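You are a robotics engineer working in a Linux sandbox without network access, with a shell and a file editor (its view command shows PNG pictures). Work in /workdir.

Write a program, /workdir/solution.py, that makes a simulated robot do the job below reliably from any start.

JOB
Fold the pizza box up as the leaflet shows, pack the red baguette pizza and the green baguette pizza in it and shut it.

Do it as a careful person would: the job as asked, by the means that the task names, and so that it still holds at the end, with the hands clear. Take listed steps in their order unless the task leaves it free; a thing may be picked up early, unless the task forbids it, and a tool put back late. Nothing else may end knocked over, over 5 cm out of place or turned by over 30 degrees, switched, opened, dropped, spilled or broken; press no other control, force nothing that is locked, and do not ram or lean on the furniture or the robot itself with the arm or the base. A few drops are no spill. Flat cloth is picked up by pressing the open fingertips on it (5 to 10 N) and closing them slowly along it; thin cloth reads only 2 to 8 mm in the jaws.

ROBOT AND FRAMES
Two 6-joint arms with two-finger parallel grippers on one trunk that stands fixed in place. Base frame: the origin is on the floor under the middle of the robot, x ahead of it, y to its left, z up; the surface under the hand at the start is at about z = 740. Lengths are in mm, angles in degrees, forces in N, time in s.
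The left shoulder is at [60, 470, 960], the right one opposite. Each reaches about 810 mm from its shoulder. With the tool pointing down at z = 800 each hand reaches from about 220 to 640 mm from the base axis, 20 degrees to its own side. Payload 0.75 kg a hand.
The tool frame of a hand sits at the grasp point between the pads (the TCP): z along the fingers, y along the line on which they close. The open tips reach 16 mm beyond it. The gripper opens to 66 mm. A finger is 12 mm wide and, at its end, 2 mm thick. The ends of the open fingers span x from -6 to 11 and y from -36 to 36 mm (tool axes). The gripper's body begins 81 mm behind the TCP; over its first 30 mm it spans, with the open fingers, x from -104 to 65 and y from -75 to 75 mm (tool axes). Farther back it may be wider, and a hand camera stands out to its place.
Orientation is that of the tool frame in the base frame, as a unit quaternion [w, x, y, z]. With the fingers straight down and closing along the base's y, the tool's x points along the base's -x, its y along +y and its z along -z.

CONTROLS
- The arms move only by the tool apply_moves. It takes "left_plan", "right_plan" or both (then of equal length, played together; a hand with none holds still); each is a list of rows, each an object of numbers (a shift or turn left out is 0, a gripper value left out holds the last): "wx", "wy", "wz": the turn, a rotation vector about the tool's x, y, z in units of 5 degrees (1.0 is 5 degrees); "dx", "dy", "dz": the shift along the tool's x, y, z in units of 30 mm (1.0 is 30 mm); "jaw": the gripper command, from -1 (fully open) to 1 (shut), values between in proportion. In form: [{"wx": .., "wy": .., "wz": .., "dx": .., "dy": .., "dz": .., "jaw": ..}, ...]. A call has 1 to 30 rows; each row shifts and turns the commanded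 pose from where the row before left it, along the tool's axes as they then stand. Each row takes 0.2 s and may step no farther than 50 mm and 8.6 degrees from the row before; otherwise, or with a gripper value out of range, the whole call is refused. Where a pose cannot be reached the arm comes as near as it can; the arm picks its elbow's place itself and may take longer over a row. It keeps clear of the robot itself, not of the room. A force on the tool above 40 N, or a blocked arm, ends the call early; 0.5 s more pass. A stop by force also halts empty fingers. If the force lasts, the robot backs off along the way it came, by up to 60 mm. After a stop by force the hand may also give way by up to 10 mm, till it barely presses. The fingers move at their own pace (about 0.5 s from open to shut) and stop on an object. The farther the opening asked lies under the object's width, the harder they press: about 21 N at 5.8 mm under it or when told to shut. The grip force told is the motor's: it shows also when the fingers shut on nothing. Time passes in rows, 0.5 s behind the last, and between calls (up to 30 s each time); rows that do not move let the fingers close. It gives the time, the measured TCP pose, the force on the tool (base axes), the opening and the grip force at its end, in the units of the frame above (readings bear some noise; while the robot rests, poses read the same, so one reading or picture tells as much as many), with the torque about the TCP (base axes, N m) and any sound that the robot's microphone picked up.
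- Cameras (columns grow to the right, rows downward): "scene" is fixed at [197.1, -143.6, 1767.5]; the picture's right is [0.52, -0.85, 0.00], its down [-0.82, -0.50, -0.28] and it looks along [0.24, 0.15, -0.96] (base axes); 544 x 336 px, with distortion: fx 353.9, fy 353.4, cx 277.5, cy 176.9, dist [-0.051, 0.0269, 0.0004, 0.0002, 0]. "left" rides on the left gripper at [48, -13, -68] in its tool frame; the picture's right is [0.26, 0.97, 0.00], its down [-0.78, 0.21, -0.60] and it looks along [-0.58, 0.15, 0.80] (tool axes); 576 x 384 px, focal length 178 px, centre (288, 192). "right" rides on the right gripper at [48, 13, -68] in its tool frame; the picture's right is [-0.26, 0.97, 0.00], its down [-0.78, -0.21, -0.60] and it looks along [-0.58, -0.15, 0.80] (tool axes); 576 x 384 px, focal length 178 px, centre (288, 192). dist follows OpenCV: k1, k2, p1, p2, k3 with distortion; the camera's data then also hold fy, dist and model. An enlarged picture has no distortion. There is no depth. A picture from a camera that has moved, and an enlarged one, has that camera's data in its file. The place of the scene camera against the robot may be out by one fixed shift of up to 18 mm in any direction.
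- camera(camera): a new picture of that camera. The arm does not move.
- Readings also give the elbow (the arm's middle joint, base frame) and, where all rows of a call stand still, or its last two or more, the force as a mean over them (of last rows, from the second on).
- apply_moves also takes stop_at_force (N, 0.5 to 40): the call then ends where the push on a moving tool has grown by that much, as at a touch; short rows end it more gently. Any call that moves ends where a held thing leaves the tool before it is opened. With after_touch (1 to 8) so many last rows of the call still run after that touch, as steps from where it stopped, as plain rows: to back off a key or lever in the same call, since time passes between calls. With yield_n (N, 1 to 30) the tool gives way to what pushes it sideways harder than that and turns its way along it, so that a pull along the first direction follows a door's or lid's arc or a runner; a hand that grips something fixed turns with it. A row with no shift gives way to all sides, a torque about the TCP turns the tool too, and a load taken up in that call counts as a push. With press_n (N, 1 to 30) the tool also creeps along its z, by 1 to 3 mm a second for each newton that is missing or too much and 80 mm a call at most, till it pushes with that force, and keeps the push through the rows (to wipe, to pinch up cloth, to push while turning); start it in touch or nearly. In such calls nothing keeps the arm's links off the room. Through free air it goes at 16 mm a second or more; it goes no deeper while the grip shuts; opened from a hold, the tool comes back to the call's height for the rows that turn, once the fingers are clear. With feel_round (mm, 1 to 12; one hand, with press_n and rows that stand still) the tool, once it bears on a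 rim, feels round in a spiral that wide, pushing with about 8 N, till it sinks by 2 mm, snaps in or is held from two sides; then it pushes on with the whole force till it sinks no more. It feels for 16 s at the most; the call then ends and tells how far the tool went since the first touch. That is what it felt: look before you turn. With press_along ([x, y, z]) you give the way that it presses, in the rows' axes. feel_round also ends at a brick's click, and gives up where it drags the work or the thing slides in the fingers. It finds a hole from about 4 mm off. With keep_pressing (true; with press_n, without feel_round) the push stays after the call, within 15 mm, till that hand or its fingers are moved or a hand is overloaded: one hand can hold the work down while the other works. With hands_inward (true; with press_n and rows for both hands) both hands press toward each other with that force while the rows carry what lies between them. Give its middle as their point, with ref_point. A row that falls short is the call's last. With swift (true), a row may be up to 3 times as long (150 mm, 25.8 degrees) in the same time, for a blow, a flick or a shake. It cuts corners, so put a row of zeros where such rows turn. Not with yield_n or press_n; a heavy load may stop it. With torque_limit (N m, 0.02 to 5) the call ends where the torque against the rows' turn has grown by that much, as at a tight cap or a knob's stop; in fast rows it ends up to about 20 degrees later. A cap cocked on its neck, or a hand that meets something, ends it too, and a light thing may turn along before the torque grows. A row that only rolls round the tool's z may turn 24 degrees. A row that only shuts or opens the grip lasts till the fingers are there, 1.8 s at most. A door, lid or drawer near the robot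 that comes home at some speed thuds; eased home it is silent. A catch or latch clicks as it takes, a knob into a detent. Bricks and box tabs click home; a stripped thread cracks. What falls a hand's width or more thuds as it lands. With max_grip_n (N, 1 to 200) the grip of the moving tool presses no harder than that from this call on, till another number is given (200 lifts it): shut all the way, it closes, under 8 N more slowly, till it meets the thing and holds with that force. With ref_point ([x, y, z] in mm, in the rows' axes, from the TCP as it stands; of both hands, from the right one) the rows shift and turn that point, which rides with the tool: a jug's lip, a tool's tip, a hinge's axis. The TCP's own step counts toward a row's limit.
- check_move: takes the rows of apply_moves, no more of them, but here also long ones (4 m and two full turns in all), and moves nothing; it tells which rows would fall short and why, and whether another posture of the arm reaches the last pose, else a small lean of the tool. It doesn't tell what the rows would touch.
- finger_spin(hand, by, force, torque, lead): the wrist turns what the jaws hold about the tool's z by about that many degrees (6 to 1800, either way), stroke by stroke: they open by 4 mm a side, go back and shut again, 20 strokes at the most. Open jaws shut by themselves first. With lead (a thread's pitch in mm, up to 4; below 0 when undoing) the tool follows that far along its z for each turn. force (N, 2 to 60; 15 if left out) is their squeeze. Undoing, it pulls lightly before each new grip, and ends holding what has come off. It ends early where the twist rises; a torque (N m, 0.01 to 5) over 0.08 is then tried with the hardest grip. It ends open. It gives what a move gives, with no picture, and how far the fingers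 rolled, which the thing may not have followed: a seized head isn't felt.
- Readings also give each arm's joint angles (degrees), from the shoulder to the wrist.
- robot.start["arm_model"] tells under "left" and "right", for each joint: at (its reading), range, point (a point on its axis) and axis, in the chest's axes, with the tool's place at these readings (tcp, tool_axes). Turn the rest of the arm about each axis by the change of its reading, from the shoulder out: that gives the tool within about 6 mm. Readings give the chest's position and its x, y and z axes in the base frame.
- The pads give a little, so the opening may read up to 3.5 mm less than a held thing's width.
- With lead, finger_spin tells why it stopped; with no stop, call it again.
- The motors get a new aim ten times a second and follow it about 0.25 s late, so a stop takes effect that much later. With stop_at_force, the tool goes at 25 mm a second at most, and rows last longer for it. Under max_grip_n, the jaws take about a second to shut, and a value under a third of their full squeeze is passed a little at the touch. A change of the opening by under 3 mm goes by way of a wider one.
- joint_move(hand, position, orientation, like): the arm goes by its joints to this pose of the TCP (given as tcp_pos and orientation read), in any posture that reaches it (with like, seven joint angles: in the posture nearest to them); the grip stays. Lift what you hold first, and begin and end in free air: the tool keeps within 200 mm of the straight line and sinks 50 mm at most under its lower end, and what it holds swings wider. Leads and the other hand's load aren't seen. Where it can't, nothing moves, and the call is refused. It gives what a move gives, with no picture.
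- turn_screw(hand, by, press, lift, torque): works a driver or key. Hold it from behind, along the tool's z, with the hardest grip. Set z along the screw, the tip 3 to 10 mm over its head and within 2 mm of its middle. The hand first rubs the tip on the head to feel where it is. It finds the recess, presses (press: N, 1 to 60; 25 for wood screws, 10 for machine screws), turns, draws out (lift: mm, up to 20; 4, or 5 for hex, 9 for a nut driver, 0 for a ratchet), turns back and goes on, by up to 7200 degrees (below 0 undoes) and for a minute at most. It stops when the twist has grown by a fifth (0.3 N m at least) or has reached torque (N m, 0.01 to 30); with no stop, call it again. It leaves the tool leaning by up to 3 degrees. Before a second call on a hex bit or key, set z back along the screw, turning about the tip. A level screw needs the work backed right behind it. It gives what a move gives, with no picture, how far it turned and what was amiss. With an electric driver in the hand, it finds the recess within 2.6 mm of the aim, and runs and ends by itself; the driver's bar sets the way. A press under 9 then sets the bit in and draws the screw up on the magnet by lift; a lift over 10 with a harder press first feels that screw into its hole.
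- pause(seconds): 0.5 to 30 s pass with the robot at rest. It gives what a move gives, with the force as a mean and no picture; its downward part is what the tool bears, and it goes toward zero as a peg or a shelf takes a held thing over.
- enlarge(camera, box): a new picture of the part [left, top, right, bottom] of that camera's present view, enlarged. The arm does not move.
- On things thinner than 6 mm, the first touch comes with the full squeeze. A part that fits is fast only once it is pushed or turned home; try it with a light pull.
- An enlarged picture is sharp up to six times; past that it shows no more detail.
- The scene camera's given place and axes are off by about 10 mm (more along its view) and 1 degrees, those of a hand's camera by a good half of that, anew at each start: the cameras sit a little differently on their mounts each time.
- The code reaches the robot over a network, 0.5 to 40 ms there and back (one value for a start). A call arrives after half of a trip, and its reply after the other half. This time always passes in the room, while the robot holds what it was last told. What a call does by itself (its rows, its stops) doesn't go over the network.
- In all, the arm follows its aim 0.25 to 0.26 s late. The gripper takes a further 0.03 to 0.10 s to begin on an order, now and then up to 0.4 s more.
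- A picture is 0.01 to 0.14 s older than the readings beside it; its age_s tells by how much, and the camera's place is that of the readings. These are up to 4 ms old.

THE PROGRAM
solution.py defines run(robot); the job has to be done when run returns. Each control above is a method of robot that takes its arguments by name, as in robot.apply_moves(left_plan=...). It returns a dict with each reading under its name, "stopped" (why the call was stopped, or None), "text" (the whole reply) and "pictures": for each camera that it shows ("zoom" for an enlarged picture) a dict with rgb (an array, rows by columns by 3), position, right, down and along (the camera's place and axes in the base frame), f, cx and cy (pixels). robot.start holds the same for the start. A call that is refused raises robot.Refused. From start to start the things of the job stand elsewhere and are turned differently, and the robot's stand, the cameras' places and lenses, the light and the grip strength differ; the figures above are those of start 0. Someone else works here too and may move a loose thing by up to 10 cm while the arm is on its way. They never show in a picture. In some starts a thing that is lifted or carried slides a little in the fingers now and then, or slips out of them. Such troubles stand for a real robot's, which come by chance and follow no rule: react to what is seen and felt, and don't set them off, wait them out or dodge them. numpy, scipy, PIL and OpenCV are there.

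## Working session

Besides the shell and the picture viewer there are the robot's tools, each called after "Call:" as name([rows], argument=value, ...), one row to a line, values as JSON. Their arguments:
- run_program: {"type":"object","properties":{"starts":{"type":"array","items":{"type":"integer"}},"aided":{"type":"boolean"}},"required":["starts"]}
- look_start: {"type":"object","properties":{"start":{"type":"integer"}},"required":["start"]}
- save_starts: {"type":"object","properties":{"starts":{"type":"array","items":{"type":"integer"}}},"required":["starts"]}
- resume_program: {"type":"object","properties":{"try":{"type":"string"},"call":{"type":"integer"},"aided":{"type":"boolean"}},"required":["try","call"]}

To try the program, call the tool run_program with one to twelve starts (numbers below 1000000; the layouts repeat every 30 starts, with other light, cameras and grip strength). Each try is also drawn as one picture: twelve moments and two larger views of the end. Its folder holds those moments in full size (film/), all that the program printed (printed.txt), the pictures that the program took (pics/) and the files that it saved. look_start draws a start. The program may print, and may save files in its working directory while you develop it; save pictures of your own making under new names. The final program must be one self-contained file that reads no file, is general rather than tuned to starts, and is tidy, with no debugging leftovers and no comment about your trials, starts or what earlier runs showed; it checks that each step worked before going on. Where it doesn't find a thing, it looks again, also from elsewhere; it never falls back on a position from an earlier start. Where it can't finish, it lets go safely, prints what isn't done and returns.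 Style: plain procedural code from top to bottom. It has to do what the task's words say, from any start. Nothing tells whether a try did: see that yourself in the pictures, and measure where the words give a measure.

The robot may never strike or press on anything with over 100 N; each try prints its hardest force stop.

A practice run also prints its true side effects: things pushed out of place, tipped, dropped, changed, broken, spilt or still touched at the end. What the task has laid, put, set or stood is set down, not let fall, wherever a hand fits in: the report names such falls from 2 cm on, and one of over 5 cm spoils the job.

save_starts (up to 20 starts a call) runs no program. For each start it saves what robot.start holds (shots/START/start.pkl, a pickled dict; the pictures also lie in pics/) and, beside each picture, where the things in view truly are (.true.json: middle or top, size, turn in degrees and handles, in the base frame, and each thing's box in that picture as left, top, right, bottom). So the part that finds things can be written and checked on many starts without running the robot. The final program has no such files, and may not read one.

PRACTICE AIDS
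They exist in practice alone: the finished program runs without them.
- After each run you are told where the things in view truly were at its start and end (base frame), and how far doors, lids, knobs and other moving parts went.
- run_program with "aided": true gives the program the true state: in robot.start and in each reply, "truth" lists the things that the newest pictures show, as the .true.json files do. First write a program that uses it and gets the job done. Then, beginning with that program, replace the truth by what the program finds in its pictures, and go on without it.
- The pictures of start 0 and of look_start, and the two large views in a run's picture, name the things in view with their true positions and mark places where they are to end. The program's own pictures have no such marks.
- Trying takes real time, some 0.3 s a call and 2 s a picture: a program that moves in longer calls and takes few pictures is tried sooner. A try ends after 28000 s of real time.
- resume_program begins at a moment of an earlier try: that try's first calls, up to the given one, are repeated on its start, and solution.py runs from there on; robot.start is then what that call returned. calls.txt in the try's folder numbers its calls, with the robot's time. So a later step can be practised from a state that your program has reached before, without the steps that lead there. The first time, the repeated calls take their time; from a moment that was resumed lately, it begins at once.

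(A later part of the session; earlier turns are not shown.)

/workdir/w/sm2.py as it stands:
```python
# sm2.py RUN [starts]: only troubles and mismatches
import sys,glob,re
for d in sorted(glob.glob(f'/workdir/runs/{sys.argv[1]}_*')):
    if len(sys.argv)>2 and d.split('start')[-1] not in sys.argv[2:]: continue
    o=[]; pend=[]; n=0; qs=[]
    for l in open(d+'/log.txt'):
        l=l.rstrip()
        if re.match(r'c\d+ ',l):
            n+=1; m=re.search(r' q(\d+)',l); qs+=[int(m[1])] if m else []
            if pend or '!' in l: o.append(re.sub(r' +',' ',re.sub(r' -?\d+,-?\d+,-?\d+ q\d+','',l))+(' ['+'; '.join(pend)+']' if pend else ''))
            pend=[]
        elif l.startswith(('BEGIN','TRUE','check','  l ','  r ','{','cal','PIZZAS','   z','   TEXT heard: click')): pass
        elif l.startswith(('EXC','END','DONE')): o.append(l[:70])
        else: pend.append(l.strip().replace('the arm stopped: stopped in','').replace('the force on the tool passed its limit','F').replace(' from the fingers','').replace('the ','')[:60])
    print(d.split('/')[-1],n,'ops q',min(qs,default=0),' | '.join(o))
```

```bash
cd /workdir; wc -l w/core.py w/model.py w/sight.py w/steps.py w/job.py; cat w/sight.py
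```

```text
  395 w/core.py
  239 w/model.py
  498 w/sight.py
  791 w/steps.py
  182 w/job.py
 2105 total


# ---------------------------------------------------------------- pictures

def develop(camera, raw):
    """A picture with its colour maps, its camera's place as well as it is known, and the balls that block its view."""
    smooth = cv2.GaussianBlur(raw['rgb'].astype(np.float32), (0, 0), 0.7) + 4
    palest = np.median(smooth[smooth[..., 2] >= np.percentile(smooth[..., 2], 96)], 0)
    u, _, vt = np.linalg.svd(np.array([raw['right'], raw['down'], raw['along']], float).T)
    eye = vec(*raw['position']), u @ vt
    if camera in HANDS:
        mount = ARM[camera].setdefault('mount', ride(inverse(read_pose(camera)), eye))
        q = motor_joints(camera)
        body = balls(camera, q + ARM[camera]['offset'], S['reply'][camera + '_opening'])[:FINGERS]
        pic = dict(raw, hand=camera, joints=q, eye=ride(true_pose(camera), mount), body=body)
    else:
        palest = S.setdefault('palest', palest)
        pic = dict(raw, eye=S.get('view', eye), body=np.concatenate([whole_arm(h, ARM[h]['q']) for h in HANDS]))
    red, green, blue = np.moveaxis(np.float32(smooth / palest), 2, 0)
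    return dict(pic, white=blue - 2 * np.maximum(red - blue, 0), hue=np.log(green / np.sqrt(red * blue)), warmth=np.log(red / blue),
                light=np.log(green))


def picture(camera):
    reply = S['robot'].camera(camera=camera)
    seen(reply)
    return develop(camera, reply['pictures'][camera])


def close_up(points, margin):
    """An enlarged picture of the part of the scene that holds the points."""
    whole = develop('scene', S['robot'].start['pictures']['scene'])
    uv, depth = project(whole, whole['eye'], points)
    margin, size = margin * whole['f'] / depth.min(), vec(*whole['rgb'].shape[1::-1])
    box = np.r_[np.clip(uv.min(0) - margin, 0, size - 40), np.clip(uv.max(0) + margin, 40, size)]
    reply = S['robot'].enlarge(camera='scene', box=[int(x) for x in box])
    seen(reply)
    return develop('scene', reply['pictures']['zoom'])


def seen(reply):
    pass


def project(pic, eye, points):
    """Pixels of the points and their depths."""
    q = (points - eye[0]) @ eye[1]
    depth = np.maximum(q[:, 2], 1e-3)
    x, y = q[:, 0] / depth, q[:, 1] / depth
    if pic.get('dist') is not None:
        k1, k2, p1, p2, k3 = pic['dist']
        r2 = np.minimum(x * x + y * y, 1.5)
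        g = 1 + k1 * r2 + k2 * r2 ** 2 + k3 * r2 ** 3
        x, y = x * g + 2 * p1 * x * y + p2 * (r2 + 2 * x * x), y * g + p1 * (r2 + 2 * y * y) + 2 * p2 * x * y
    return np.c_[pic['f'] * x + pic['cx'] - 0.5, pic.get('fy', pic['f']) * y + pic['cy'] - 0.5], q[:, 2]


def hidden(eye, points, body):
    """Which points lie behind the balls."""
    rays, centres = points - eye, body[:, :3] - eye
    rays /= np.linalg.norm(rays, axis=1)[:, None]
    along = np.maximum(rays @ centres.T, 0)
    return ((centres ** 2).sum(1) - along ** 2 < (body[:, 3] + 0.012 * along) ** 2).any(1)


def level_grid(middle, half, step):
    """A square of points on a level plane: rows along x, columns along y."""
    x, y = np.mgrid[-half:half + 1, -half:half + 1] * step
    return middle + np.stack([x, y, 0 * x], 2)


def sample(pic, image, grid):
    """What an image of the picture shows at the grid's points. Not a number where they are out of sight."""
    points = grid.reshape(-1, 3)
    uv, depth = project(pic, pic['eye'], points)
    uv[(depth < 20) | hidden(pic['eye'][0], points, pic['body'])] = -99
    uv = np.clip(uv, -99, 9999).reshape(*grid.shape[:2], 2).astype(np.float32)
    return cv2.remap(image, uv[..., 0], uv[..., 1], cv2.INTER_LINEAR, borderValue=np.nan)


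def search(top, grid, template, turns):
    """How well a template fits a view from above at best, and at which x, y and turn."""
    half, found = len(template) // 2, []
    for yaw in turns:
        turned = cv2.warpAffine(np.float32(template), cv2.getRotationMatrix2D((half, half), float(yaw), 1), template.shape)
        match = cv2.matchTemplate(np.float32(np.nan_to_num(top)), turned, cv2.TM_CCORR)
        i, j = np.unravel_index(match.argmax(), match.shape)
        found.append((match[i, j], *grid[i + half, j + half, :2], yaw))
    return max(found)[0], vec(*max(found)[1:])


# ---------------------------------------------------------------- seeing the box

def make_slab(name):
    """A panel's bounding planes, how squarely each must be seen to look pale, and points and directions on its edges."""
    outline, planes, edges = np.array(PANELS[name][3], float), [(0, 0, 1, CARD, 0), (0, 0, -1, 0, 0.17)], []
    creases = [PANELS[n][1:3] for n in PANELS if name in (n, PANELS[n][0]) and n != 'base']
    hull = cv2.convexHull(np.float32(outline))[:, 0].astype(float)
    for a, b in zip(hull, np.roll(hull, -1, 0)):
        normal = unit(vec(b[1] - a[1], a[0] - b[0]))
        cut = all(abs(((a + b) / 2 - point) @ out) > 1 for point, out in creases)
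        planes.append((*normal, 0, normal @ a, 2 * cut))
    for a, b in zip(outline, np.roll(outline, -1, 0)):
        n = int(np.linalg.norm(b - a) / 7 + 0.5)
        edges += [(*(a + (b - a) * (k + 0.5) / n), z, *unit(b - a), 0) for k in range(n) for z in (0, CARD)]
    return np.array(planes, float), np.array(edges)


SLABS = {name: make_slab(name) for name in PANELS}
FRONT = ('front wall', 'wall top', 'inner wall')
BACK = ('back wall', 'lid', 'flap')
SIDES = ('far side', 'near side')
FRONT_EARS = ('far front ear', 'near front ear')
EARS = ('far back ear', 'near back ear') + FRONT_EARS
WINGS = ('far wing', 'near wing')
HINGES = [(name,) for name in PANELS if name != 'base'] + [FRONT, BACK]


def all_poses(box, fold):
    poses = {'base': box}
    for name, (parent, point, out, _) in list(PANELS.items())[1:]:
        R, point = turn(vec(out[1], -out[0], 0) * fold[name]), vec(*point, CARD / 2)
        poses[name] = ride(poses[parent], (point - R @ point, R))
    return poses


def cast(eye, rays, poses):
    """Which rays first meet a pale face of the card, and which meet the card at all."""
    nearest, found = np.full(len(rays), np.inf), np.zeros(len(rays), bool)
    rays = rays / np.linalg.norm(rays, axis=1)[:, None]
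    for name, (planes, _) in SLABS.items():
        normals = planes[:, :3] @ poses[name][1].T
        slope = normals @ rays.T + 1e-9
        t = (planes[:, 3] - normals @ (eye - poses[name][0]))[:, None] / slope
        entries = np.where(slope < 0, t, 0)
        entry = entries.max(0)
        hit = np.flatnonzero((entry < np.where(slope > 0, t, np.inf).min(0)) & (entry < nearest))
        face = entries[:, hit].argmax(0)
        nearest[hit], found[hit] = entry[hit], -slope[face, hit] > planes[face, 4]
    return found, nearest < np.inf


def borders(pic, box, fold):
    """Where the picture should step from pale card to something else: panels, flat points, pixels, directions."""
    poses, eye = all_poses(box, fold), pic['eye']
    panel = np.concatenate([np.full(len(SLABS[n][1]), k) for k, n in enumerate(PANELS)])
    flat = np.concatenate([SLABS[n][1][:, :3] for n in PANELS])
    points = np.concatenate([carried(poses[n], SLABS[n][1][:, :3]) for n in PANELS])
    ways = np.concatenate([SLABS[n][1][:, 3:] @ poses[n][1].T for n in PANELS])
    rays = points - eye[0]
    aside = np.cross(rays, ways)
    length = np.linalg.norm(aside, axis=1) / np.linalg.norm(rays, axis=1)
    aside /= (length[:, None] + 1e-9) * pic['f']
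    before, behind = cast(eye[0], np.r_[rays - 0.1 * aside, rays + 0.1 * aside], poses)[0].reshape(2, -1)
    aside[behind] *= -1
    blends_in = (panel == list(PANELS).index('inner wall')) & (fold['front wall'] > 75)    # with the base that it stands on
    k = np.flatnonzero((before != behind) & (length > 0.35) & ~blends_in)
    before, behind = cast(eye[0], np.r_[rays[k] - 1.2 * aside[k], rays[k] + 1.2 * aside[k]], poses)[0].reshape(2, -1)
    k = k[before & ~behind & ~hidden(eye[0], points[k], pic['body'])]
    uv, depth = project(pic, eye, points[k])
    across = project(pic, eye, points[k] + aside[k])[0] - uv
    inside = (depth > 25) & (uv > 4).all(1) & (uv < vec(*pic['white'].shape[::-1]) - 5).all(1)
    return panel[k][inside], flat[k][inside], uv[inside], across[inside] / np.linalg.norm(across[inside], axis=1)[:, None]


def steps_at(pic, uv, across, radius):
    """How far off the nearest fall in whiteness lies from each pixel, and how clear it is (0 to 1)."""
    s = np.arange(-radius - 1.5, radius + 1.51, 0.5)
    grid = np.float32(uv[:, None] + s[None, :, None] * across[:, None])
    if not len(uv):
        return np.zeros(0), np.zeros(0)
    white = cv2.remap(pic['white'], grid[..., 0], grid[..., 1], cv2.INTER_LINEAR, borderMode=cv2.BORDER_REPLICATE)
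    fall, s, k = white[:, :-4] - white[:, 4:], s[2:-2], np.arange(len(uv))
    peak = (fall[:, 1:-1] >= fall[:, :-2]) & (fall[:, 1:-1] > fall[:, 2:])
    i = (np.minimum(fall[:, 1:-1], 0.25) * peak * (1 - 0.5 * np.abs(s[1:-1]) / radius)).argmax(1) + 1
    a, b, c = fall[k, i - 1], fall[k, i], fall[k, i + 1]
    off = s[i] + np.clip(0.25 * (a - c) / np.minimum(a - 2 * b + c, -1e-6), -0.5, 0.5)
    return off, np.clip(b / 0.12 - 0.4, 0, 1) * peak[k, i - 1]


def support(pic, box, fold, within=1.2):
    """For each expected border point, its panel and how well the picture bears it out (0 to 1)."""
    panel, _, uv, across = borders(pic, box, fold)
    off, clear = steps_at(pic, uv, across, 2 * within)
    return panel, clear * np.exp(-(off / within) ** 2)


def merit(pic, box, fold, within=1.2):
    return (support(pic, box, fold, within)[1] - 0.3).sum()


def fit_box(pic, box, fold, doubt, radii):
    """Draws the box's place and folds to the borders in the picture. Doubt tells how far each fold may be out."""
    free = [name for name in doubt if doubt[name] > 0]
    first, spread = np.r_[numbers_of(box), [fold[n] for n in free]], vec(30, 30, 8, *[doubt[n] for n in free])
    state = lambda x: (box_pose(x[:3]), {**fold, **dict(zip(free, x[3:]))})
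    x = first
    for radius in radii:
        panel, flat, uv, across = borders(pic, *state(x))
        off, clear = steps_at(pic, uv, across, radius)

        def errors(x):
            p, R = (np.array(part)[panel] for part in zip(*all_poses(*state(x)).values()))
            pixels = project(pic, pic['eye'], p + np.einsum('nij,nj->ni', R, flat))[0]
            return ((pixels - uv) * across).sum(1) - off

        slopes = np.array([errors(x + 0.01 * d) - errors(x) for d in np.eye(len(x))]).T / 0.01
        step = np.zeros(len(x))
        for scale in np.geomspace(radius, radius / 4, 4):
            weight = clear / (1 + ((slopes @ step - off) / scale) ** 2) / (2 * scale) ** 2
            step = np.linalg.solve(slopes.T * weight @ slopes + np.diag(spread ** -2), slopes.T @ (weight * off) - (x - first) / spread ** 2)
        x = x + step
    return state(x)


def box_dots(fold=None):
    return np.concatenate([carried(pose, DOTS[name]) for name, pose in all_poses(S['box'], fold or S['fold']).items()])


def shadow_of_box(pic, grid):
    """The cells of a grid that the box covers in the picture."""
    met = cast(pic['eye'][0], grid.reshape(-1, 3) - pic['eye'][0], all_poses(S['box'], S['fold']))[1]
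    return np.uint8(met.reshape(grid.shape[:2]))


def grown(mask, cells):
    return cv2.dilate(np.uint8(mask), cv2.getStructuringElement(cv2.MORPH_ELLIPSE, (2 * cells + 1, 2 * cells + 1)))


def spot_box(pic, reach, most):
    """Roughly where the box's pale shape lies, within some reach and turn of where it was."""
    half = int(np.linalg.norm(box_dots() - S['box'][0], axis=1).max() / 4) + 12
    inside = shadow_of_box(pic, level_grid(S['box'][0], half, 4)).astype(int)
    template = 0.3 * inside + (grown(1 - inside, 6) & inside) - (grown(inside, 6) - inside)
    grid = level_grid(S['box'][0], half + reach // 4, 4)
    top = np.clip((sample(pic, pic['white'], grid) - 0.45) / 0.15, -1, 1)
    return box_pose(search(top, grid, template, np.arange(-most, most + 1, 3))[1] + (0, 0, box_numbers()[2]))


def follow_box(pic, beliefs, worked, trust):
    """The box's place and folds that explain the picture best. The first belief is trusted more than others."""
    hoped = beliefs[0][1]
    doubt = {name: 10 if name in worked else 3 if angle > 2 else 0.5 for name, angle in hoped.items()
             if name not in ('base', *S['fixed'])}
    worth = lambda state, within=1.2: merit(pic, *state, within) - sum(
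        (trust if name in worked else 20) * min(1, ((state[1][name] - hoped[name]) / 22) ** 2)
        + 100 * (state[1][name] < (-60 if name in EARS else -3)) for name in doubt)
    best = max((fit_box(pic, *belief, doubt, (6, 4, 2.5, 2)) for belief in beliefs), key=worth)
    for names in [names for names in HINGES if names[0] in doubt] if borne_out(pic, *best) > 0.35 else ():
        panel, borne = support(pic, *best, 2)
        borne = borne[np.isin(panel, [list(PANELS).index(n) for n in family(names[0])])]
        if (len(borne) > 5 and borne.mean() < 0.55) or (len(names) == 1 and names[0] in worked):
            spread = np.arange(40 * len(names) ** 2)[:, None] * vec(0.618034, 0.754878, 0.569840)[:len(names)] % 1
            guesses = [(best[0], {**best[1], **dict(zip(names, 165 * part - 45 if names[0] in EARS else 120 * part))}) for part in spread]
            guesses.sort(key=lambda state: -worth(state, 1 + len(names)))
            loose = {**doubt, **dict.fromkeys(names, 10)}
            best = max([best] + [fit_box(pic, *guess, loose, (6, 4, 2)) for guess in guesses[:3 * len(names)]], key=worth)
    return best


def borne_out(pic, box, fold):
    borne = support(pic, box, fold, 1.5)[1]
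    return borne.sum() / max(len(borne), 40)


# ---------------------------------------------------------------- seeing the pizzas and the rest of the table

SAUCE = 15          # heights over a pizza's underside
TOPPING = 17
BOARD = 12
PIZZAS = ('red', 'green')


def spot_pizza(pic, name, middle, reach, step, turns):
    """How well the pizza's oval of sauce is seen (about 0.5 at best), and its frame if it lies at the middle's height."""
    half = int(84 / step)
    x, y, _ = np.moveaxis(level_grid(np.zeros(3), half, step), 2, 0)
    oval = lambda more, x=x, y=y: np.abs(x / (16 + more)) ** 3 + np.abs(y / (63 + more)) ** 3 < 1
    template = np.mean([oval(more) * 2 for more in (-1, 1, 3, 5, 7)], 0) - oval(19)
    grid = level_grid(middle + UP * SAUCE, half + int(reach / step), step)
    hue, warmth, light = (sample(pic, pic[key], grid) for key in ('hue', 'warmth', 'light'))
    hue -= np.nanmedian(np.r_[hue.ravel(), 0])
    sauce = np.clip((-hue - 0.1) / 0.1 if name == 'red' else (hue - 0.3 * np.maximum(warmth - 0.15, 0) - 0.04) / 0.07, 0, 1)
    too_thick = 1 - grown(np.nan_to_num(sauce) < 0.3, int(24 / step))
    sauce[grown(too_thick, int(27 / step)) > 0] = 0
    for _ in range(5):
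        match, place = search(sauce, grid, template, turns)
        pizza = vec(*place[:2], middle[2]), rot_z(place[2])
        across, along, _ = np.moveaxis((grid - pizza[0]) @ pizza[1], 2, 0)
        near, spine = oval(10, across, along), (np.abs(across) < 6) & (np.abs(along) < 50)
        topping = (sauce < 0.7) & (warmth > 0.15) & (light > np.median(np.r_[light[near & (sauce > 0.7)], 0]) + 0.06)
        unseen = np.isnan(sauce[near]).mean()
        if unseen < 0.4 if reach < 50 else unseen < 0.15 and topping[spine].mean() > 0.2:
            return match / oval(0).sum(), pizza
        sauce[near] *= 0
    return 0, pizza


def survey(pic):
    """Notes the table's near edge, the outlines of low things, balls for the tall things behind, and the pizzas."""
    grid = level_grid(vec(480, 130, TABLE), 100, 6)[45:155]
    white, hue, warmth, light = (sample(pic, pic[key], grid) for key in ('white', 'hue', 'warmth', 'light'))
    x = grid[..., 0]
    known = np.isfinite(hue) & (grown(shadow_of_box(pic, grid), 2) == 0)
    wood = known & (warmth > 0.15) & (white < 0.5)
    bare = known & (np.abs(hue - np.median(hue[wood])) < 0.07) & (np.abs(warmth - np.median(warmth[wood])) < 0.11)
    bare &= light > median_filter(np.where(bare, light, np.median(light[bare])), 19) - 0.3
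    first = bare.argmax(0)
    S['edge'] = np.median(x[first, 0][(first > 0) & known[first - 1, np.arange(len(first))] & (x[first, 0] < 330)])
    filled = cv2.morphologyEx(np.uint8(known & ~bare & (x > S['edge'] + 15)), cv2.MORPH_OPEN, np.ones((3, 3))) > 0
    tall = cv2.morphologyEx(np.uint8(filled & (x > 500) & (warmth < 0.15)), cv2.MORPH_OPEN, np.ones((11, 11))) > 0
    new, old = grid[filled & (grown(~filled, 2) > 0)][:, :2], S['clutter']
    if max(S['fold'].values()) > 20:    # standing panels throw shadows, and hide what lies behind them
        away = lambda points, others: cKDTree(others[:, :2]).query(points)[0]
        new = np.r_[new[(away(new, box_dots()) > 35) | (away(new, old) < 10)],
                    old[(away(old, grid[known]) > 6) & (away(old, box_dots()) > 8)]]
    S['clutter'] = new
    feet = grid[tall.argmax(0), np.arange(len(first))][tall.any(0)][::4]
    S['things'] = np.reshape([(x + 30 + 0.58 * z, y, TABLE + z, 30) for x, y, _ in feet for z in range(0, 270, 35)], (-1, 4))
    for name in set(PIZZAS) - set(S['packed']):
        match, pizza = spot_pizza(pic, name, vec(430, 0, TABLE + BOARD), 480, 3, range(0, 180, 9))
        if match > 0.2:
            S['pizzas'][name] = pizza


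def rest_places(h):
    """Postures at the hand's own side, those first that hide least of the table's middle from the scene camera."""
    eye = develop('scene', S['robot'].start['pictures']['scene'])['eye'][0]
    points, found = level_grid(vec(420, 120, TABLE), 15, 30)[9:22].reshape(-1, 3), []
    for x, y, z in product((270, 330, 400), (400, 470, 540, 620), (1000, 1080)):
        q, margin = joints_for(h, (vec(x, -y * SIGN[h], z), axes(-UP, vec(0, 1, 0))), np.zeros(6))
        if margin > 10:
            found.append((hidden(eye, points, whole_arm(h, q)).sum() + y / 25 + z / 25, q))
    return [q for _, q in sorted(found, key=lambda entry: entry[0])]


def look(before, trust, touched=()):
    """Parks the hands and finds the box's place and folds anew. They may also still be as they were before."""
    folds, found = [S['fold'], before], []
    worked = [name for name in PANELS if abs(before[name] - S['fold'][name]) > 1 or name in touched]
    for reach in (0, 160, 260):
        if reach > 200:
            for h in HANDS:
                ARM[h]['park'] = next(q for q in rest_places(h) if np.abs(q - ARM[h]['park']).max() > 20)
        park()
        if reach:
            S['box'] = spot_box(picture('scene'), reach, 60)
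        pic = close_up(np.concatenate([box_dots(fold) for fold in folds]), 40)
        state = follow_box(pic, list(product((S['box'], spot_box(pic, 40, 9)), folds)), worked, trust)
        found.append((borne_out(pic, *state), state))
        share, state = max(found, key=lambda entry: entry[0])
        if share > (0.55 if reach else 0.72):
            S['box'] = state[0]
            S['fold'].update({n: a for n, a in state[1].items()
                              if n in worked or abs(a - S['fold'][n]) > (7 if S['fold'][n] else 16)})
            S['share'] = share
            return
    raise Trouble('the box is not to be seen')


def check_unmoved():
    """Makes sure that the box still lies where it was seen."""
    pic, fold = close_up(box_dots(), 60), S['fold']
    box = fit_box(pic, S['box'], fold, {}, (5, 3, 2))[0]
    if borne_out(pic, box, fold) < 0.6:
        box = max(box, fit_box(pic, spot_box(pic, 120, 30), fold, {}, (8, 5, 3, 2))[0], key=lambda box: merit(pic, box, fold))
    S['check'] = borne_out(pic, S['box'], fold), borne_out(pic, box, fold), numbers_of(box) - box_numbers()
    allowed = vec(5, 5, 3) * (3 if np.abs(S['doubted'] - box_numbers()).max() < 1.5 else 1)    # more if a full look bore the place out
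    if (np.abs(numbers_of(box) - box_numbers()) > allowed).any() and merit(pic, box, fold) > merit(pic, S['box'], fold) + 15:
        S['doubted'] = box_numbers()
        raise Trouble('the box has been moved')


def find_pizza(name):
    """Looks for a pizza with the scene camera, and failing that with a hand's camera from over the table."""
    for h, y in ((None, 0), ('right', -280), ('right', -60), ('left', 120), ('left', 340)):
        if h:
            travel(h, joints_for(h, (vec(330, y, 1030), axes(-UP, vec(0, 1, 0))))[0], 66)
        match, pizza = spot_pizza(picture(h or 'scene'), name, vec(430, 0, TABLE + BOARD), 480, 3, range(0, 180, 9))
        park()
        if not h and match > 0.15:
            middle = vec(*pizza[0][:2], TABLE + (CARD if np.abs(in_box(pizza[0])).max() < 90 else BOARD))
            match, pizza = spot_pizza(close_up(middle[None], 110), name, middle, 24, 1, numbers_of(pizza)[2] + np.arange(-12, 13))
        S['match'] = match
        if match > 0.25:
            S['pizzas'][name] = pizza
            return
    raise Trouble(f'the {name} pizza is not to be seen')


# ---------------------------------------------------------------- calibration

def misfit(pic, eye, match):
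    points, pixels, across = match
    return ((project(pic, eye, points)[0] - pixels) * across).sum(1)


def match_blank(pic, box):
    """Fits the camera's pose to the flat blank. Gives that pose in the box frame and the borders that agree."""
    start, x = ride(inverse(box), pic['eye']), np.zeros(6)
    for radius in (20, 14, 9, 6, 4, 2.5, 2.5):
        _, flat, uv, across = borders(pic, ride(pic['eye'], inverse(nudged(start, x))), S['fold'])
        off, clear = steps_at(pic, uv, across, radius)
        match = tuple(part[clear > 0.5] for part in (flat, uv + across * off[:, None], across))
        x = least_squares(lambda x: np.r_[misfit(pic, nudged(start, x), match) * 8 / radius, x[:3] / 10, x[3:] / 2],
                          x, loss='cauchy').x
    good = np.abs(misfit(pic, nudged(start, x), match)) < 1
    return nudged(start, x), tuple(part[good] for part in match)


def viewpoints(h, count):
    """Postures, as unlike each other as can be, from which the hand's camera sees much of the blank's edge."""
    rng, pic = np.random.default_rng(0), S['robot'].start['pictures'][h]
    edge, options = carried(S['box'], [(u, v, 0) for u, v in mirrored(HALF_OUTLINE)]), []
    for _ in range(4000):
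        z = rot_z(rng.uniform(0, 360)) @ rot_y(rng.uniform(0, 50)) @ -UP
        pose = (vec(rng.uniform(260, 500), S['box'][0][1] + rng.uniform(-220, 220), rng.uniform(830, 950)),
                axes(z, rot_z(rng.uniform(0, 360))[:, 0]))
        corners, eye = carried(pose, list(product((-104, 65), (-75, 75), [-81]))), ride(pose, ARM[h]['mount'])
        if corners[:, 2].min() < 850 or corners[:, 0].max() > 570 or corners[:, 0].min() < 200 or eye[1][2, 2] > -0.65:
            continue
        q, margin = joints_for(h, pose, np.zeros(6))
        uv, depth = project(pic, eye, edge)
        free = (depth > 50) & (np.abs(uv[:, 0] - 288) < 280) & (uv[:, 1] > 5)
        free &= (uv[:, 1] < 130) | ((np.abs(uv[:, 0] - 288) < 60) & (uv[:, 1] < 380))
        if margin > 10 and abs(q[3]) < 80 and q[4] > 20 and abs(q[5]) < 150 and free.mean() > 0.3:
            options.append(q)
    weight = vec(2, 1, 1, 1.5, 1.5, 0.6)
    chosen = options[:1]
    while len(chosen) < min(count, len(options)):
        chosen.append(max(options, key=lambda q: min(np.linalg.norm((q - c) * weight) for c in chosen)))
    return sorted(chosen, key=lambda q: q[5] * SIGN[h])


def adjust(pictures):
    """Joint offsets, shoulder places, camera mounts and the blank's pose that explain all the pictures."""
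    first = box_numbers()
    spread = np.r_[30, 30, 10, np.tile([1.5] * 3 + [2.5] * 3 + [3] * 3 + [6] * 3 + [0.6] * 3, 2)]

    def parts(x, h):
        y = x[3 + 15 * HANDS.index(h):][:15]
        return y[:6], shoulder(h) + y[6:9], nudged(ARM[h]['mount'], y[9:])

    def errors(x, pic):
        offset, root, mount = parts(x, pic['hand'])
        eye = ride(chain(root, pic['joints'] + offset), mount)
        return misfit(pic, ride(inverse(box_pose(first + x[:3])), eye), pic['match'])

    x = np.zeros(len(spread))
    for softness in (4, 0.7):
        x = least_squares(lambda x: np.concatenate([errors(x, p) / softness for p in pictures] + [3 * x / spread]),
                          x, loss='soft_l1', x_scale=spread, max_nfev=15).x
    return {h: parts(x, h) for h in HANDS}, box_pose(first + x[:3]), [np.median(np.abs(errors(x, p))) for p in pictures]


def view_of_blank():
    """Finds the flat blank with the scene camera. Gives the camera's pose in the box frame."""
    S['box'] = spot_box(picture('scene'), 220, 60)
    pic = close_up(box_dots(), 30)
    eye, match = match_blank(pic, S['box'])
    S['box'] = fit_box(pic, S['box'], S['fold'], {}, (8, 5, 3))[0]
    if len(match[0]) < 150:
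        raise Trouble('the blank is not to be seen')
    return eye


def calibrate():
    """Shows the flat blank to both hands' cameras from many postures, and learns the arms' and the cameras' errors."""
    for h in HANDS:
        develop(h, S['robot'].start['pictures'][h])
        ARM[h]['park'] = rest_places(h)[0]
    go(**{h: swing(h, *[ARM[h]['park']] * 6, opening=0) for h in HANDS})
    for h in HANDS:     # newtons of grip for each millimetre that the jaws are told to close further
        ARM[h]['firmness'] = np.clip(S['reply'][h + '_finger_force'] / 7.6, 1.5, 4)
    view_of_blank()
    survey(picture('scene'))
    for _ in range(3):
        pictures, before = [], box_numbers()
        for h in HANDS:
            for q in viewpoints(h, 9):
                travel(h, q, 66)
                pic = picture(h)
                pic['match'] = match_blank(pic, spot_box(pic, 70, 9))[1]
                pictures += [pic] if len(pic['match'][0]) > 60 else []
            park(h)
        eye = view_of_blank()
        if np.abs(box_numbers() - before).max() > 2 or min(sum(p['hand'] == h for p in pictures) for h in HANDS) < 4:
            continue
        arms, box, errors = adjust(pictures)
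        S['calibration'] = len(pictures), np.median(errors), max(errors), numbers_of(box)
        if np.median(errors) < 0.7:
            S['box'], S['view'] = box, ride(box, eye)
            for h in HANDS:
                ARM[h]['offset'], ARM[h]['root'], ARM[h]['mount'] = arms[h]
                ARM[h]['q'] = ARM[h]['park'] = ARM[h]['q'] + ARM[h]['offset']
            survey(picture('scene'))
            return
    raise Trouble('the arms cannot be calibrated')
```

```bash
cd /workdir; cat w/job.py; python3 w/sm2.py 091 | cut -c1-220 | head -120
```

```text
# ---------------------------------------------------------------- the job

HANDY = vec(400, 100, 0)    # the place of the box that suits both arms best


def remoteness(box):
    return np.linalg.norm((numbers_of(box) - HANDY) * (1, 1, 2)) / 25


STATIONS = sorted(map(box_pose, product(range(355, 476, 15), range(55, 281, 15), range(-30, 31, 10))), key=remoteness)


def worth_of(box, plan, details):
    """How well a step could be done with the box at a place."""
    here, S['box'] = S['box'], box
    try:
        return min(plan(*details)[0], AMPLE) - remoteness(box)
    except Trouble:
        return -99
    finally:
        S['box'] = here


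def free_stations():
    """The places to which the box can slide without touching anything or leaving the table."""
    dots = in_box(box_dots())
    things = np.r_[S['things'], low_things()]
    tree = cKDTree(things[:, :3])

    def clearance(box):
        points = carried(box, dots)
        distance, k = tree.query(points, distance_upper_bound=60)
        return min((distance - np.r_[things[:, 3], 0][k]).min(), points[:, 0].min() - 175)

    present = clearance(S['box'])
    for box in STATIONS:
        if carried(box, DOTS['base'])[:, 0].min() > S['edge'] + 3 and clearance(box) > 12:
            far = np.linalg.norm((numbers_of(box) - box_numbers()) * (1, 1, 5))
            if all(clearance(between(S['box'], box, d / far)) > min(8, present - 1 + d / 10) for d in np.arange(12, far, 12)):
                yield box


def make_room(plan, details):
    """Slides the box to a place where a step can be done clearly better, if there is one."""
    best, goal = worth_of(S['box'], plan, details) + 2.5, None
    if best >= AMPLE or max(S['fold'][name] for name in SIDES) < 50:
        return
    survey(picture('scene'))
    for k, box in enumerate(free_stations()):
        if best >= AMPLE - remoteness(box) or k > (12 if best > -50 else 150):
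            break
        worth = worth_of(box, plan, details)
        if worth > best and worth_of(S['box'], plan_drag, [box]) > -99:
            best, goal = worth, box
    if goal:
        attempt(plan_drag, drag, goal)


def attempt(plan, step, *details):
    """Does a step, gets clear if it fails, and looks at what came of it. Tells whether it went through."""
    before, tried = dict(S['fold']), len(S['tried'])
    try:
        step(plan(*details), *details)
    except (Trouble, S['robot'].Refused) as trouble:
        print(trouble)
        withdraw()
        look(before, 4, [name for name in PANELS if name in details[:1] and before[name] >= 4])
        return False
    del S['tried'][tried:]
    look(before, 20)
    return True


def perform(plan, step, *details):
    make_room(plan, details)
    return attempt(plan, step, *details)


def crease(name, angle, enough):
    """Folds a panel over till it stays at enough of an angle by itself."""
    needed = 29    # how high it has to stand for the fingers to close on it
    for _ in until(lambda: S['fold'][name] >= enough, 12, f'the {name} does not stay folded'):
        rest = S['fold'][name]
        if rest < needed:
            perform(plan_lift, lift, name)
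        elif not perform(plan_bend, bend, name, angle):
            needed = min(45, rest + 3)


def stand_up(name, angle, enough):
    """Presses a creased panel well over, a little farther each time, till it stands upright by itself."""
    upright = lambda less: S['set'].get(name, 0) > 87 and S['fold'][name] > enough - less
    for more in (0, 2, 4, 6):
        if not upright(more):
            crease(name, 110, 50)
            perform(plan_overfold, overfold, name, angle + more)
    if not upright(8):
        raise Trouble(f'the {name} does not stand upright')


def fold_sides():
    for name in sorted(SIDES, key=lambda name: -worth_of(S['box'], plan_lift, [name])):
        crease(name, 110, 52)
    for name in SIDES:
        stand_up(name, 152, 72)


def fold_ears():
    for name in EARS:
        for _ in until(lambda: S['fold'][name] > 68, 4, f'the {name} does not stay folded'):
            crease(PANELS[name][0], 90, 58)
            perform(plan_ear, fold_ear, name)


def fold_front():
    for _ in until(lambda: S['fold']['front wall'] > 30, 6, 'the front wall does not stay up'):
        perform(plan_lift, lift, 'inner wall')
        if S['fold']['inner wall'] > 1.5:
            perform(plan_front, raise_front)
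    for _ in until(lambda: wall_doubled() and tabs_home(), 6, 'the front wall does not lock'):
        for name in () if wall_doubled() else SIDES:    # they sag, and the wall only closes over the ears of upright sides
            perform(plan_bend, bend, name, 90)
        perform(plan_wall, fold_wall)
    perform(plan_wall_top, press_wall_top)
    S['fold'].update(dict.fromkeys(FRONT, 90))
    S['fixed'] = FRONT


def fold_lid():
    """The wings and the flap are creased while the table still backs the lid. Then the lid goes up."""
    for name in WINGS:
        stand_up(name, 155, 88)
    crease('flap', 108, 54)
    for _ in until(lambda: S['fold']['back wall'] > 32, 5, 'the lid does not stay up'):
        if S['fold']['back wall'] < 16:
            perform(plan_lid_lift, lift_lid)
        else:
            perform(plan_lid, raise_lid)


def all_packed():
    """Looks for the pizzas, and notes those that lie well in the box."""
    S['packed'] = {}
    for name in PIZZAS:
        find_pizza(name)
    for name in PIZZAS:
        place = ride(inverse(S['box']), S['pizzas'][name])
        if fits_in(place):
            S['packed'][name] = place
            del S['pizzas'][name]
    return not S['pizzas']


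def pack_pizzas():
    for _ in until(all_packed, 10, 'the pizzas do not lie in the box'):
        perform(plan_pack, pack, next(name for name in PIZZAS if name in S['pizzas']))


def shut_box():
    shut = lambda: S['fold']['back wall'] > 80 and S['fold']['back wall'] + S['fold']['lid'] > 174
    for _ in until(shut, 3, 'the lid does not stay shut'):
        perform(plan_shutting, shut_lid)


STAGES = [('find the blank', calibrate), ('fold the sides up', fold_sides), ('fold the ears in', fold_ears),
          ('fold and lock the front wall', fold_front), ('fold the lid', fold_lid), ('pack the pizzas', pack_pizzas),
          ('shut the box', shut_box)]


def run(robot):
    done = 0
    try:
        begin(robot)
        for _, stage in STAGES:
            stage()
            done += 1
        print('The box is folded, packed and shut.')
    except Exception as trouble:
        withdraw()
        print(f"{trouble}. Not done: {', '.join(words for words, _ in STAGES[done:])}.")
091_start31 42 ops q 85 c117 lift ns l12 ns=10 [STOP 133 row 4 (left hand): held thing left tool] | c157 bend ns l12 ns=63 [STOP 162 row 8 (left hand): held thing left tool] | c174 overfold fs l8 fs=86 ffe=-26 fbe=-26 [S
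091_start32 42 ops q 86 c49 lift fs l12 fs=9 [STOP 63 row 3 (left hand): held thing left tool] | c88 bend fs l12 fs=58 [STOP 93 row 14 (left hand): held thing left tool; STOP 94 stopped (left hand): held thing left tool]
091_start33 44 ops q 84 c49 lift fs l12 fs=9 [STOP 63 row 4 (left hand): held thing left tool] | c101 lift ns l12 ns=10 [STOP 116 row 3 (left hand): held thing left tool] | c140 bend ns l12 ns=61 [STOP 145 row 12 (left h
091_start35 38 ops q 82 c49 lift fs r11 [far side slipped] | c121 drag l9 [STOP 126 row 6 (left hand): held thing left tool] | c135 lift ns l12 ns=9 [STOP 150 row 3 (left hand): held thing left tool] | c244 overfold ns l
091_start48 43 ops q 73 c49 lift fs l12 [STOP 60 row 2 (left hand): 40 N at 40 N (readings;  row 2 (left hand): F at 40 N (readings are from after stop)] | c68 lift fs l12 [STOP 79 row 2 (left hand): 40 N at 40 N (readin
091_start53 41 ops q 79 c50 lift fs l12 [far side slipped] | c68 lift fs l12 fs=21 [STOP 83 row 4 (left hand): held thing left tool] | c107 bend fs l12 fs=61 [STOP 112 row 10 (left hand): held thing left tool; STOP 113 s
091_start54 48 ops q 88 c87 bend ns l12 ns=63 [STOP 92 row 8 (left hand): held thing left tool] | c116 lift fs l9 [far side slipped] | c153 lift fs l11 fs=31 [STOP 167 row 3 (left hand): held thing left tool] | c173 bend
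091_start55 48 ops q 89 c48 lift fs l8 [far side slipped] | c85 lift fs l7 fs=28 [STOP 99 row 3 (left hand): held thing left tool] | c124 drag l11 [STOP 129 row 6 (left hand): held thing left tool] | c138 lift ns l12 ns=
091_start56 38 ops q 79 c188 overfold ns l9 ns=87 nfe=-24 nbe=-22 [STOP 207 row 3 (left hand): held thing left tool] | c324 front r11 [right hand is caught] | c414 wall r4 F=89 T=81 I=100 ffe=90 [STOP 440 row 2 (right ha
091_start57 42 ops q 72 c86 lift ns l10 ns=53 [STOP 97 row 4 (left hand): held thing left tool; STOP 100 row 3 (left hand): held thing left tool] | c111 drag l12 [STOP 116 row 6 (left hand): held thing left tool] | c164 
091_start58 40 ops q 81 c48 lift fs l12 fs=19 [STOP 63 row 4 (left hand): held thing left tool] | c88 bend fs l12 fs=59 [STOP 93 row 12 (left hand): held thing left tool; STOP 94 stopped (left hand): held thing left tool
091_start59 40 ops q 76 c88 lift ns l10 ns=40 [STOP 96 row 2 (left hand): held thing left tool] | c110 bend ns l12 ns=60 [STOP 115 row 12 (left hand): held thing left tool; STOP 116 stopped (left hand): held thing left t
```

```bash
cd /workdir; grep -n "^def \|^[A-Z_]* = " w/steps.py; sed -n '/^# -* pack/,/^# -* shut/p' w/steps.py
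```

```text
5:def settle_on(h, pose, way_in):
13:def bear(h, *steps, **options):
22:def follow(each=1, most=22, rows=2, **steps):
38:def watch(h, tag=''):
42:def dwell(seconds):
46:def relax(h):
52:def withdraw():
65:def join_in(h, hover, opening, tip=(1.5, 0, 16)):
72:def approach(*how):
78:def holding_options(h):
87:def choose_pair(options, moving, touched=(), also=np.zeros((0, 4))):
107:def hold_base(hold):
117:def stop_holding(h):
125:LENGTH = {'side': 53.2, 'wing': 45.6, 'flap': 45.5, 'wall': 51.5}
126:LEVEL = -2.4        # the roll at which one fingertip is on the card and the other on the table
129:def straddle(spot, roll, span, opening, up=0):
136:def pinch(frame, lean, flip, roll, out):
140:def spring_back(angle):
145:def length_of(name):
149:def spots_on(name, spots, leans=(0, -15, 15, -28, 28)):
155:def span_of(name):
159:def plan_lift(name):
170:def level_out(h, pose, out, push):
181:def roll_up(chosen, name, flat, hard):
221:def lift(chosen, name):
234:def fork(spot, name, angle, depth):
241:def depth_of(name, most=25):
245:def grab_plan(spot, name, most=25):
250:def grab(h, spot, name, hover, come=approach, most=25):
273:def let_go(h, name, outward):
279:def plan_bend(name, angle):
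284:def bend(chosen, name, angle):
300:def overfold_pose(spot, name, angle, out):
306:def plan_overfold(name, angle):
311:def overfold(chosen, name, angle):
331:def plan_drag(goal):
341:def drag(chosen, goal):
355:def ear_steps(name, lean, slant, flip):
368:def plan_ear(name):
377:def fold_ear(chosen, name):
392:FRONT_PATH = [  # the three folds, the place pushed, the hand's slant, its push, and the outer finger's place
399:def raising_steps(frame, lean, flip):
408:def wall_doubled():
413:def wall_steps(frame, lean, flip):
436:def round_wall(frame, lean, flip, opening, height=11):
441:def front_spots(alongs=(0, -18, 18)):
446:def plan_front():
454:def raise_front(chosen):
466:def seating_options(h):
472:def plan_wall_at(along):
485:def plan_wall():
498:def fold_wall(chosen):
528:def tabs_home():
532:def seat_tabs(seat, squeezer, planned):
552:def plan_wall_top():
560:def press_wall_top(chosen):
576:LID = family('back wall')
577:LID_PATH = [(0, 0, 90), (8, 6, 78), (20, 12, 66), (35, 15, 58), (50, 16, 52)]
578:UPRIGHT_PATH = [  # the two folds, how far out on the lid the fingers push, their slant and their push
581:RETURN_PATH = [(91, 20, 160, 35, 2), (68, 12, 168, 35, 0), (42, 4, 172, 40, 0), (24, 0, 200, 40, 0)]
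584:def lid_at(wall, lid, flap=None):
588:def lid_poses(spot, out):
594:def plan_lid_lift():
600:def lift_lid(chosen):
615:def lid_pushing_options(then):
629:def plan_lid():
633:def raise_lid(chosen):
646:SHUT_PATH = [(91, 25, 130, 35, 3), (91, 35, 112, 35, 3), (91, 45, 100, 35, 4), (90, 55, 93, 35, 4), (90, 65, 88, 35, 4),
649:TUCK_PATH = [  # the fingertips' place before and over the front wall, their slant and their push
654:def plan_shutting():
668:def shut_lid(chosen):
696:PLACES = [(vec(s * 31, 4, CARD), rot_z(0)) for s in (1, -1)] + [(vec(0, 4 + s * 31, CARD), rot_z(90)) for s in (1, -1)]
699:def fits_in(place):
706:def carrying_ways(name, place):
716:def plan_pack(name):
728:def inspect_pizza(h, name):
750:def holds_pizza(h):
754:def set_down(h, pose):
765:def pack(chosen, name):
```

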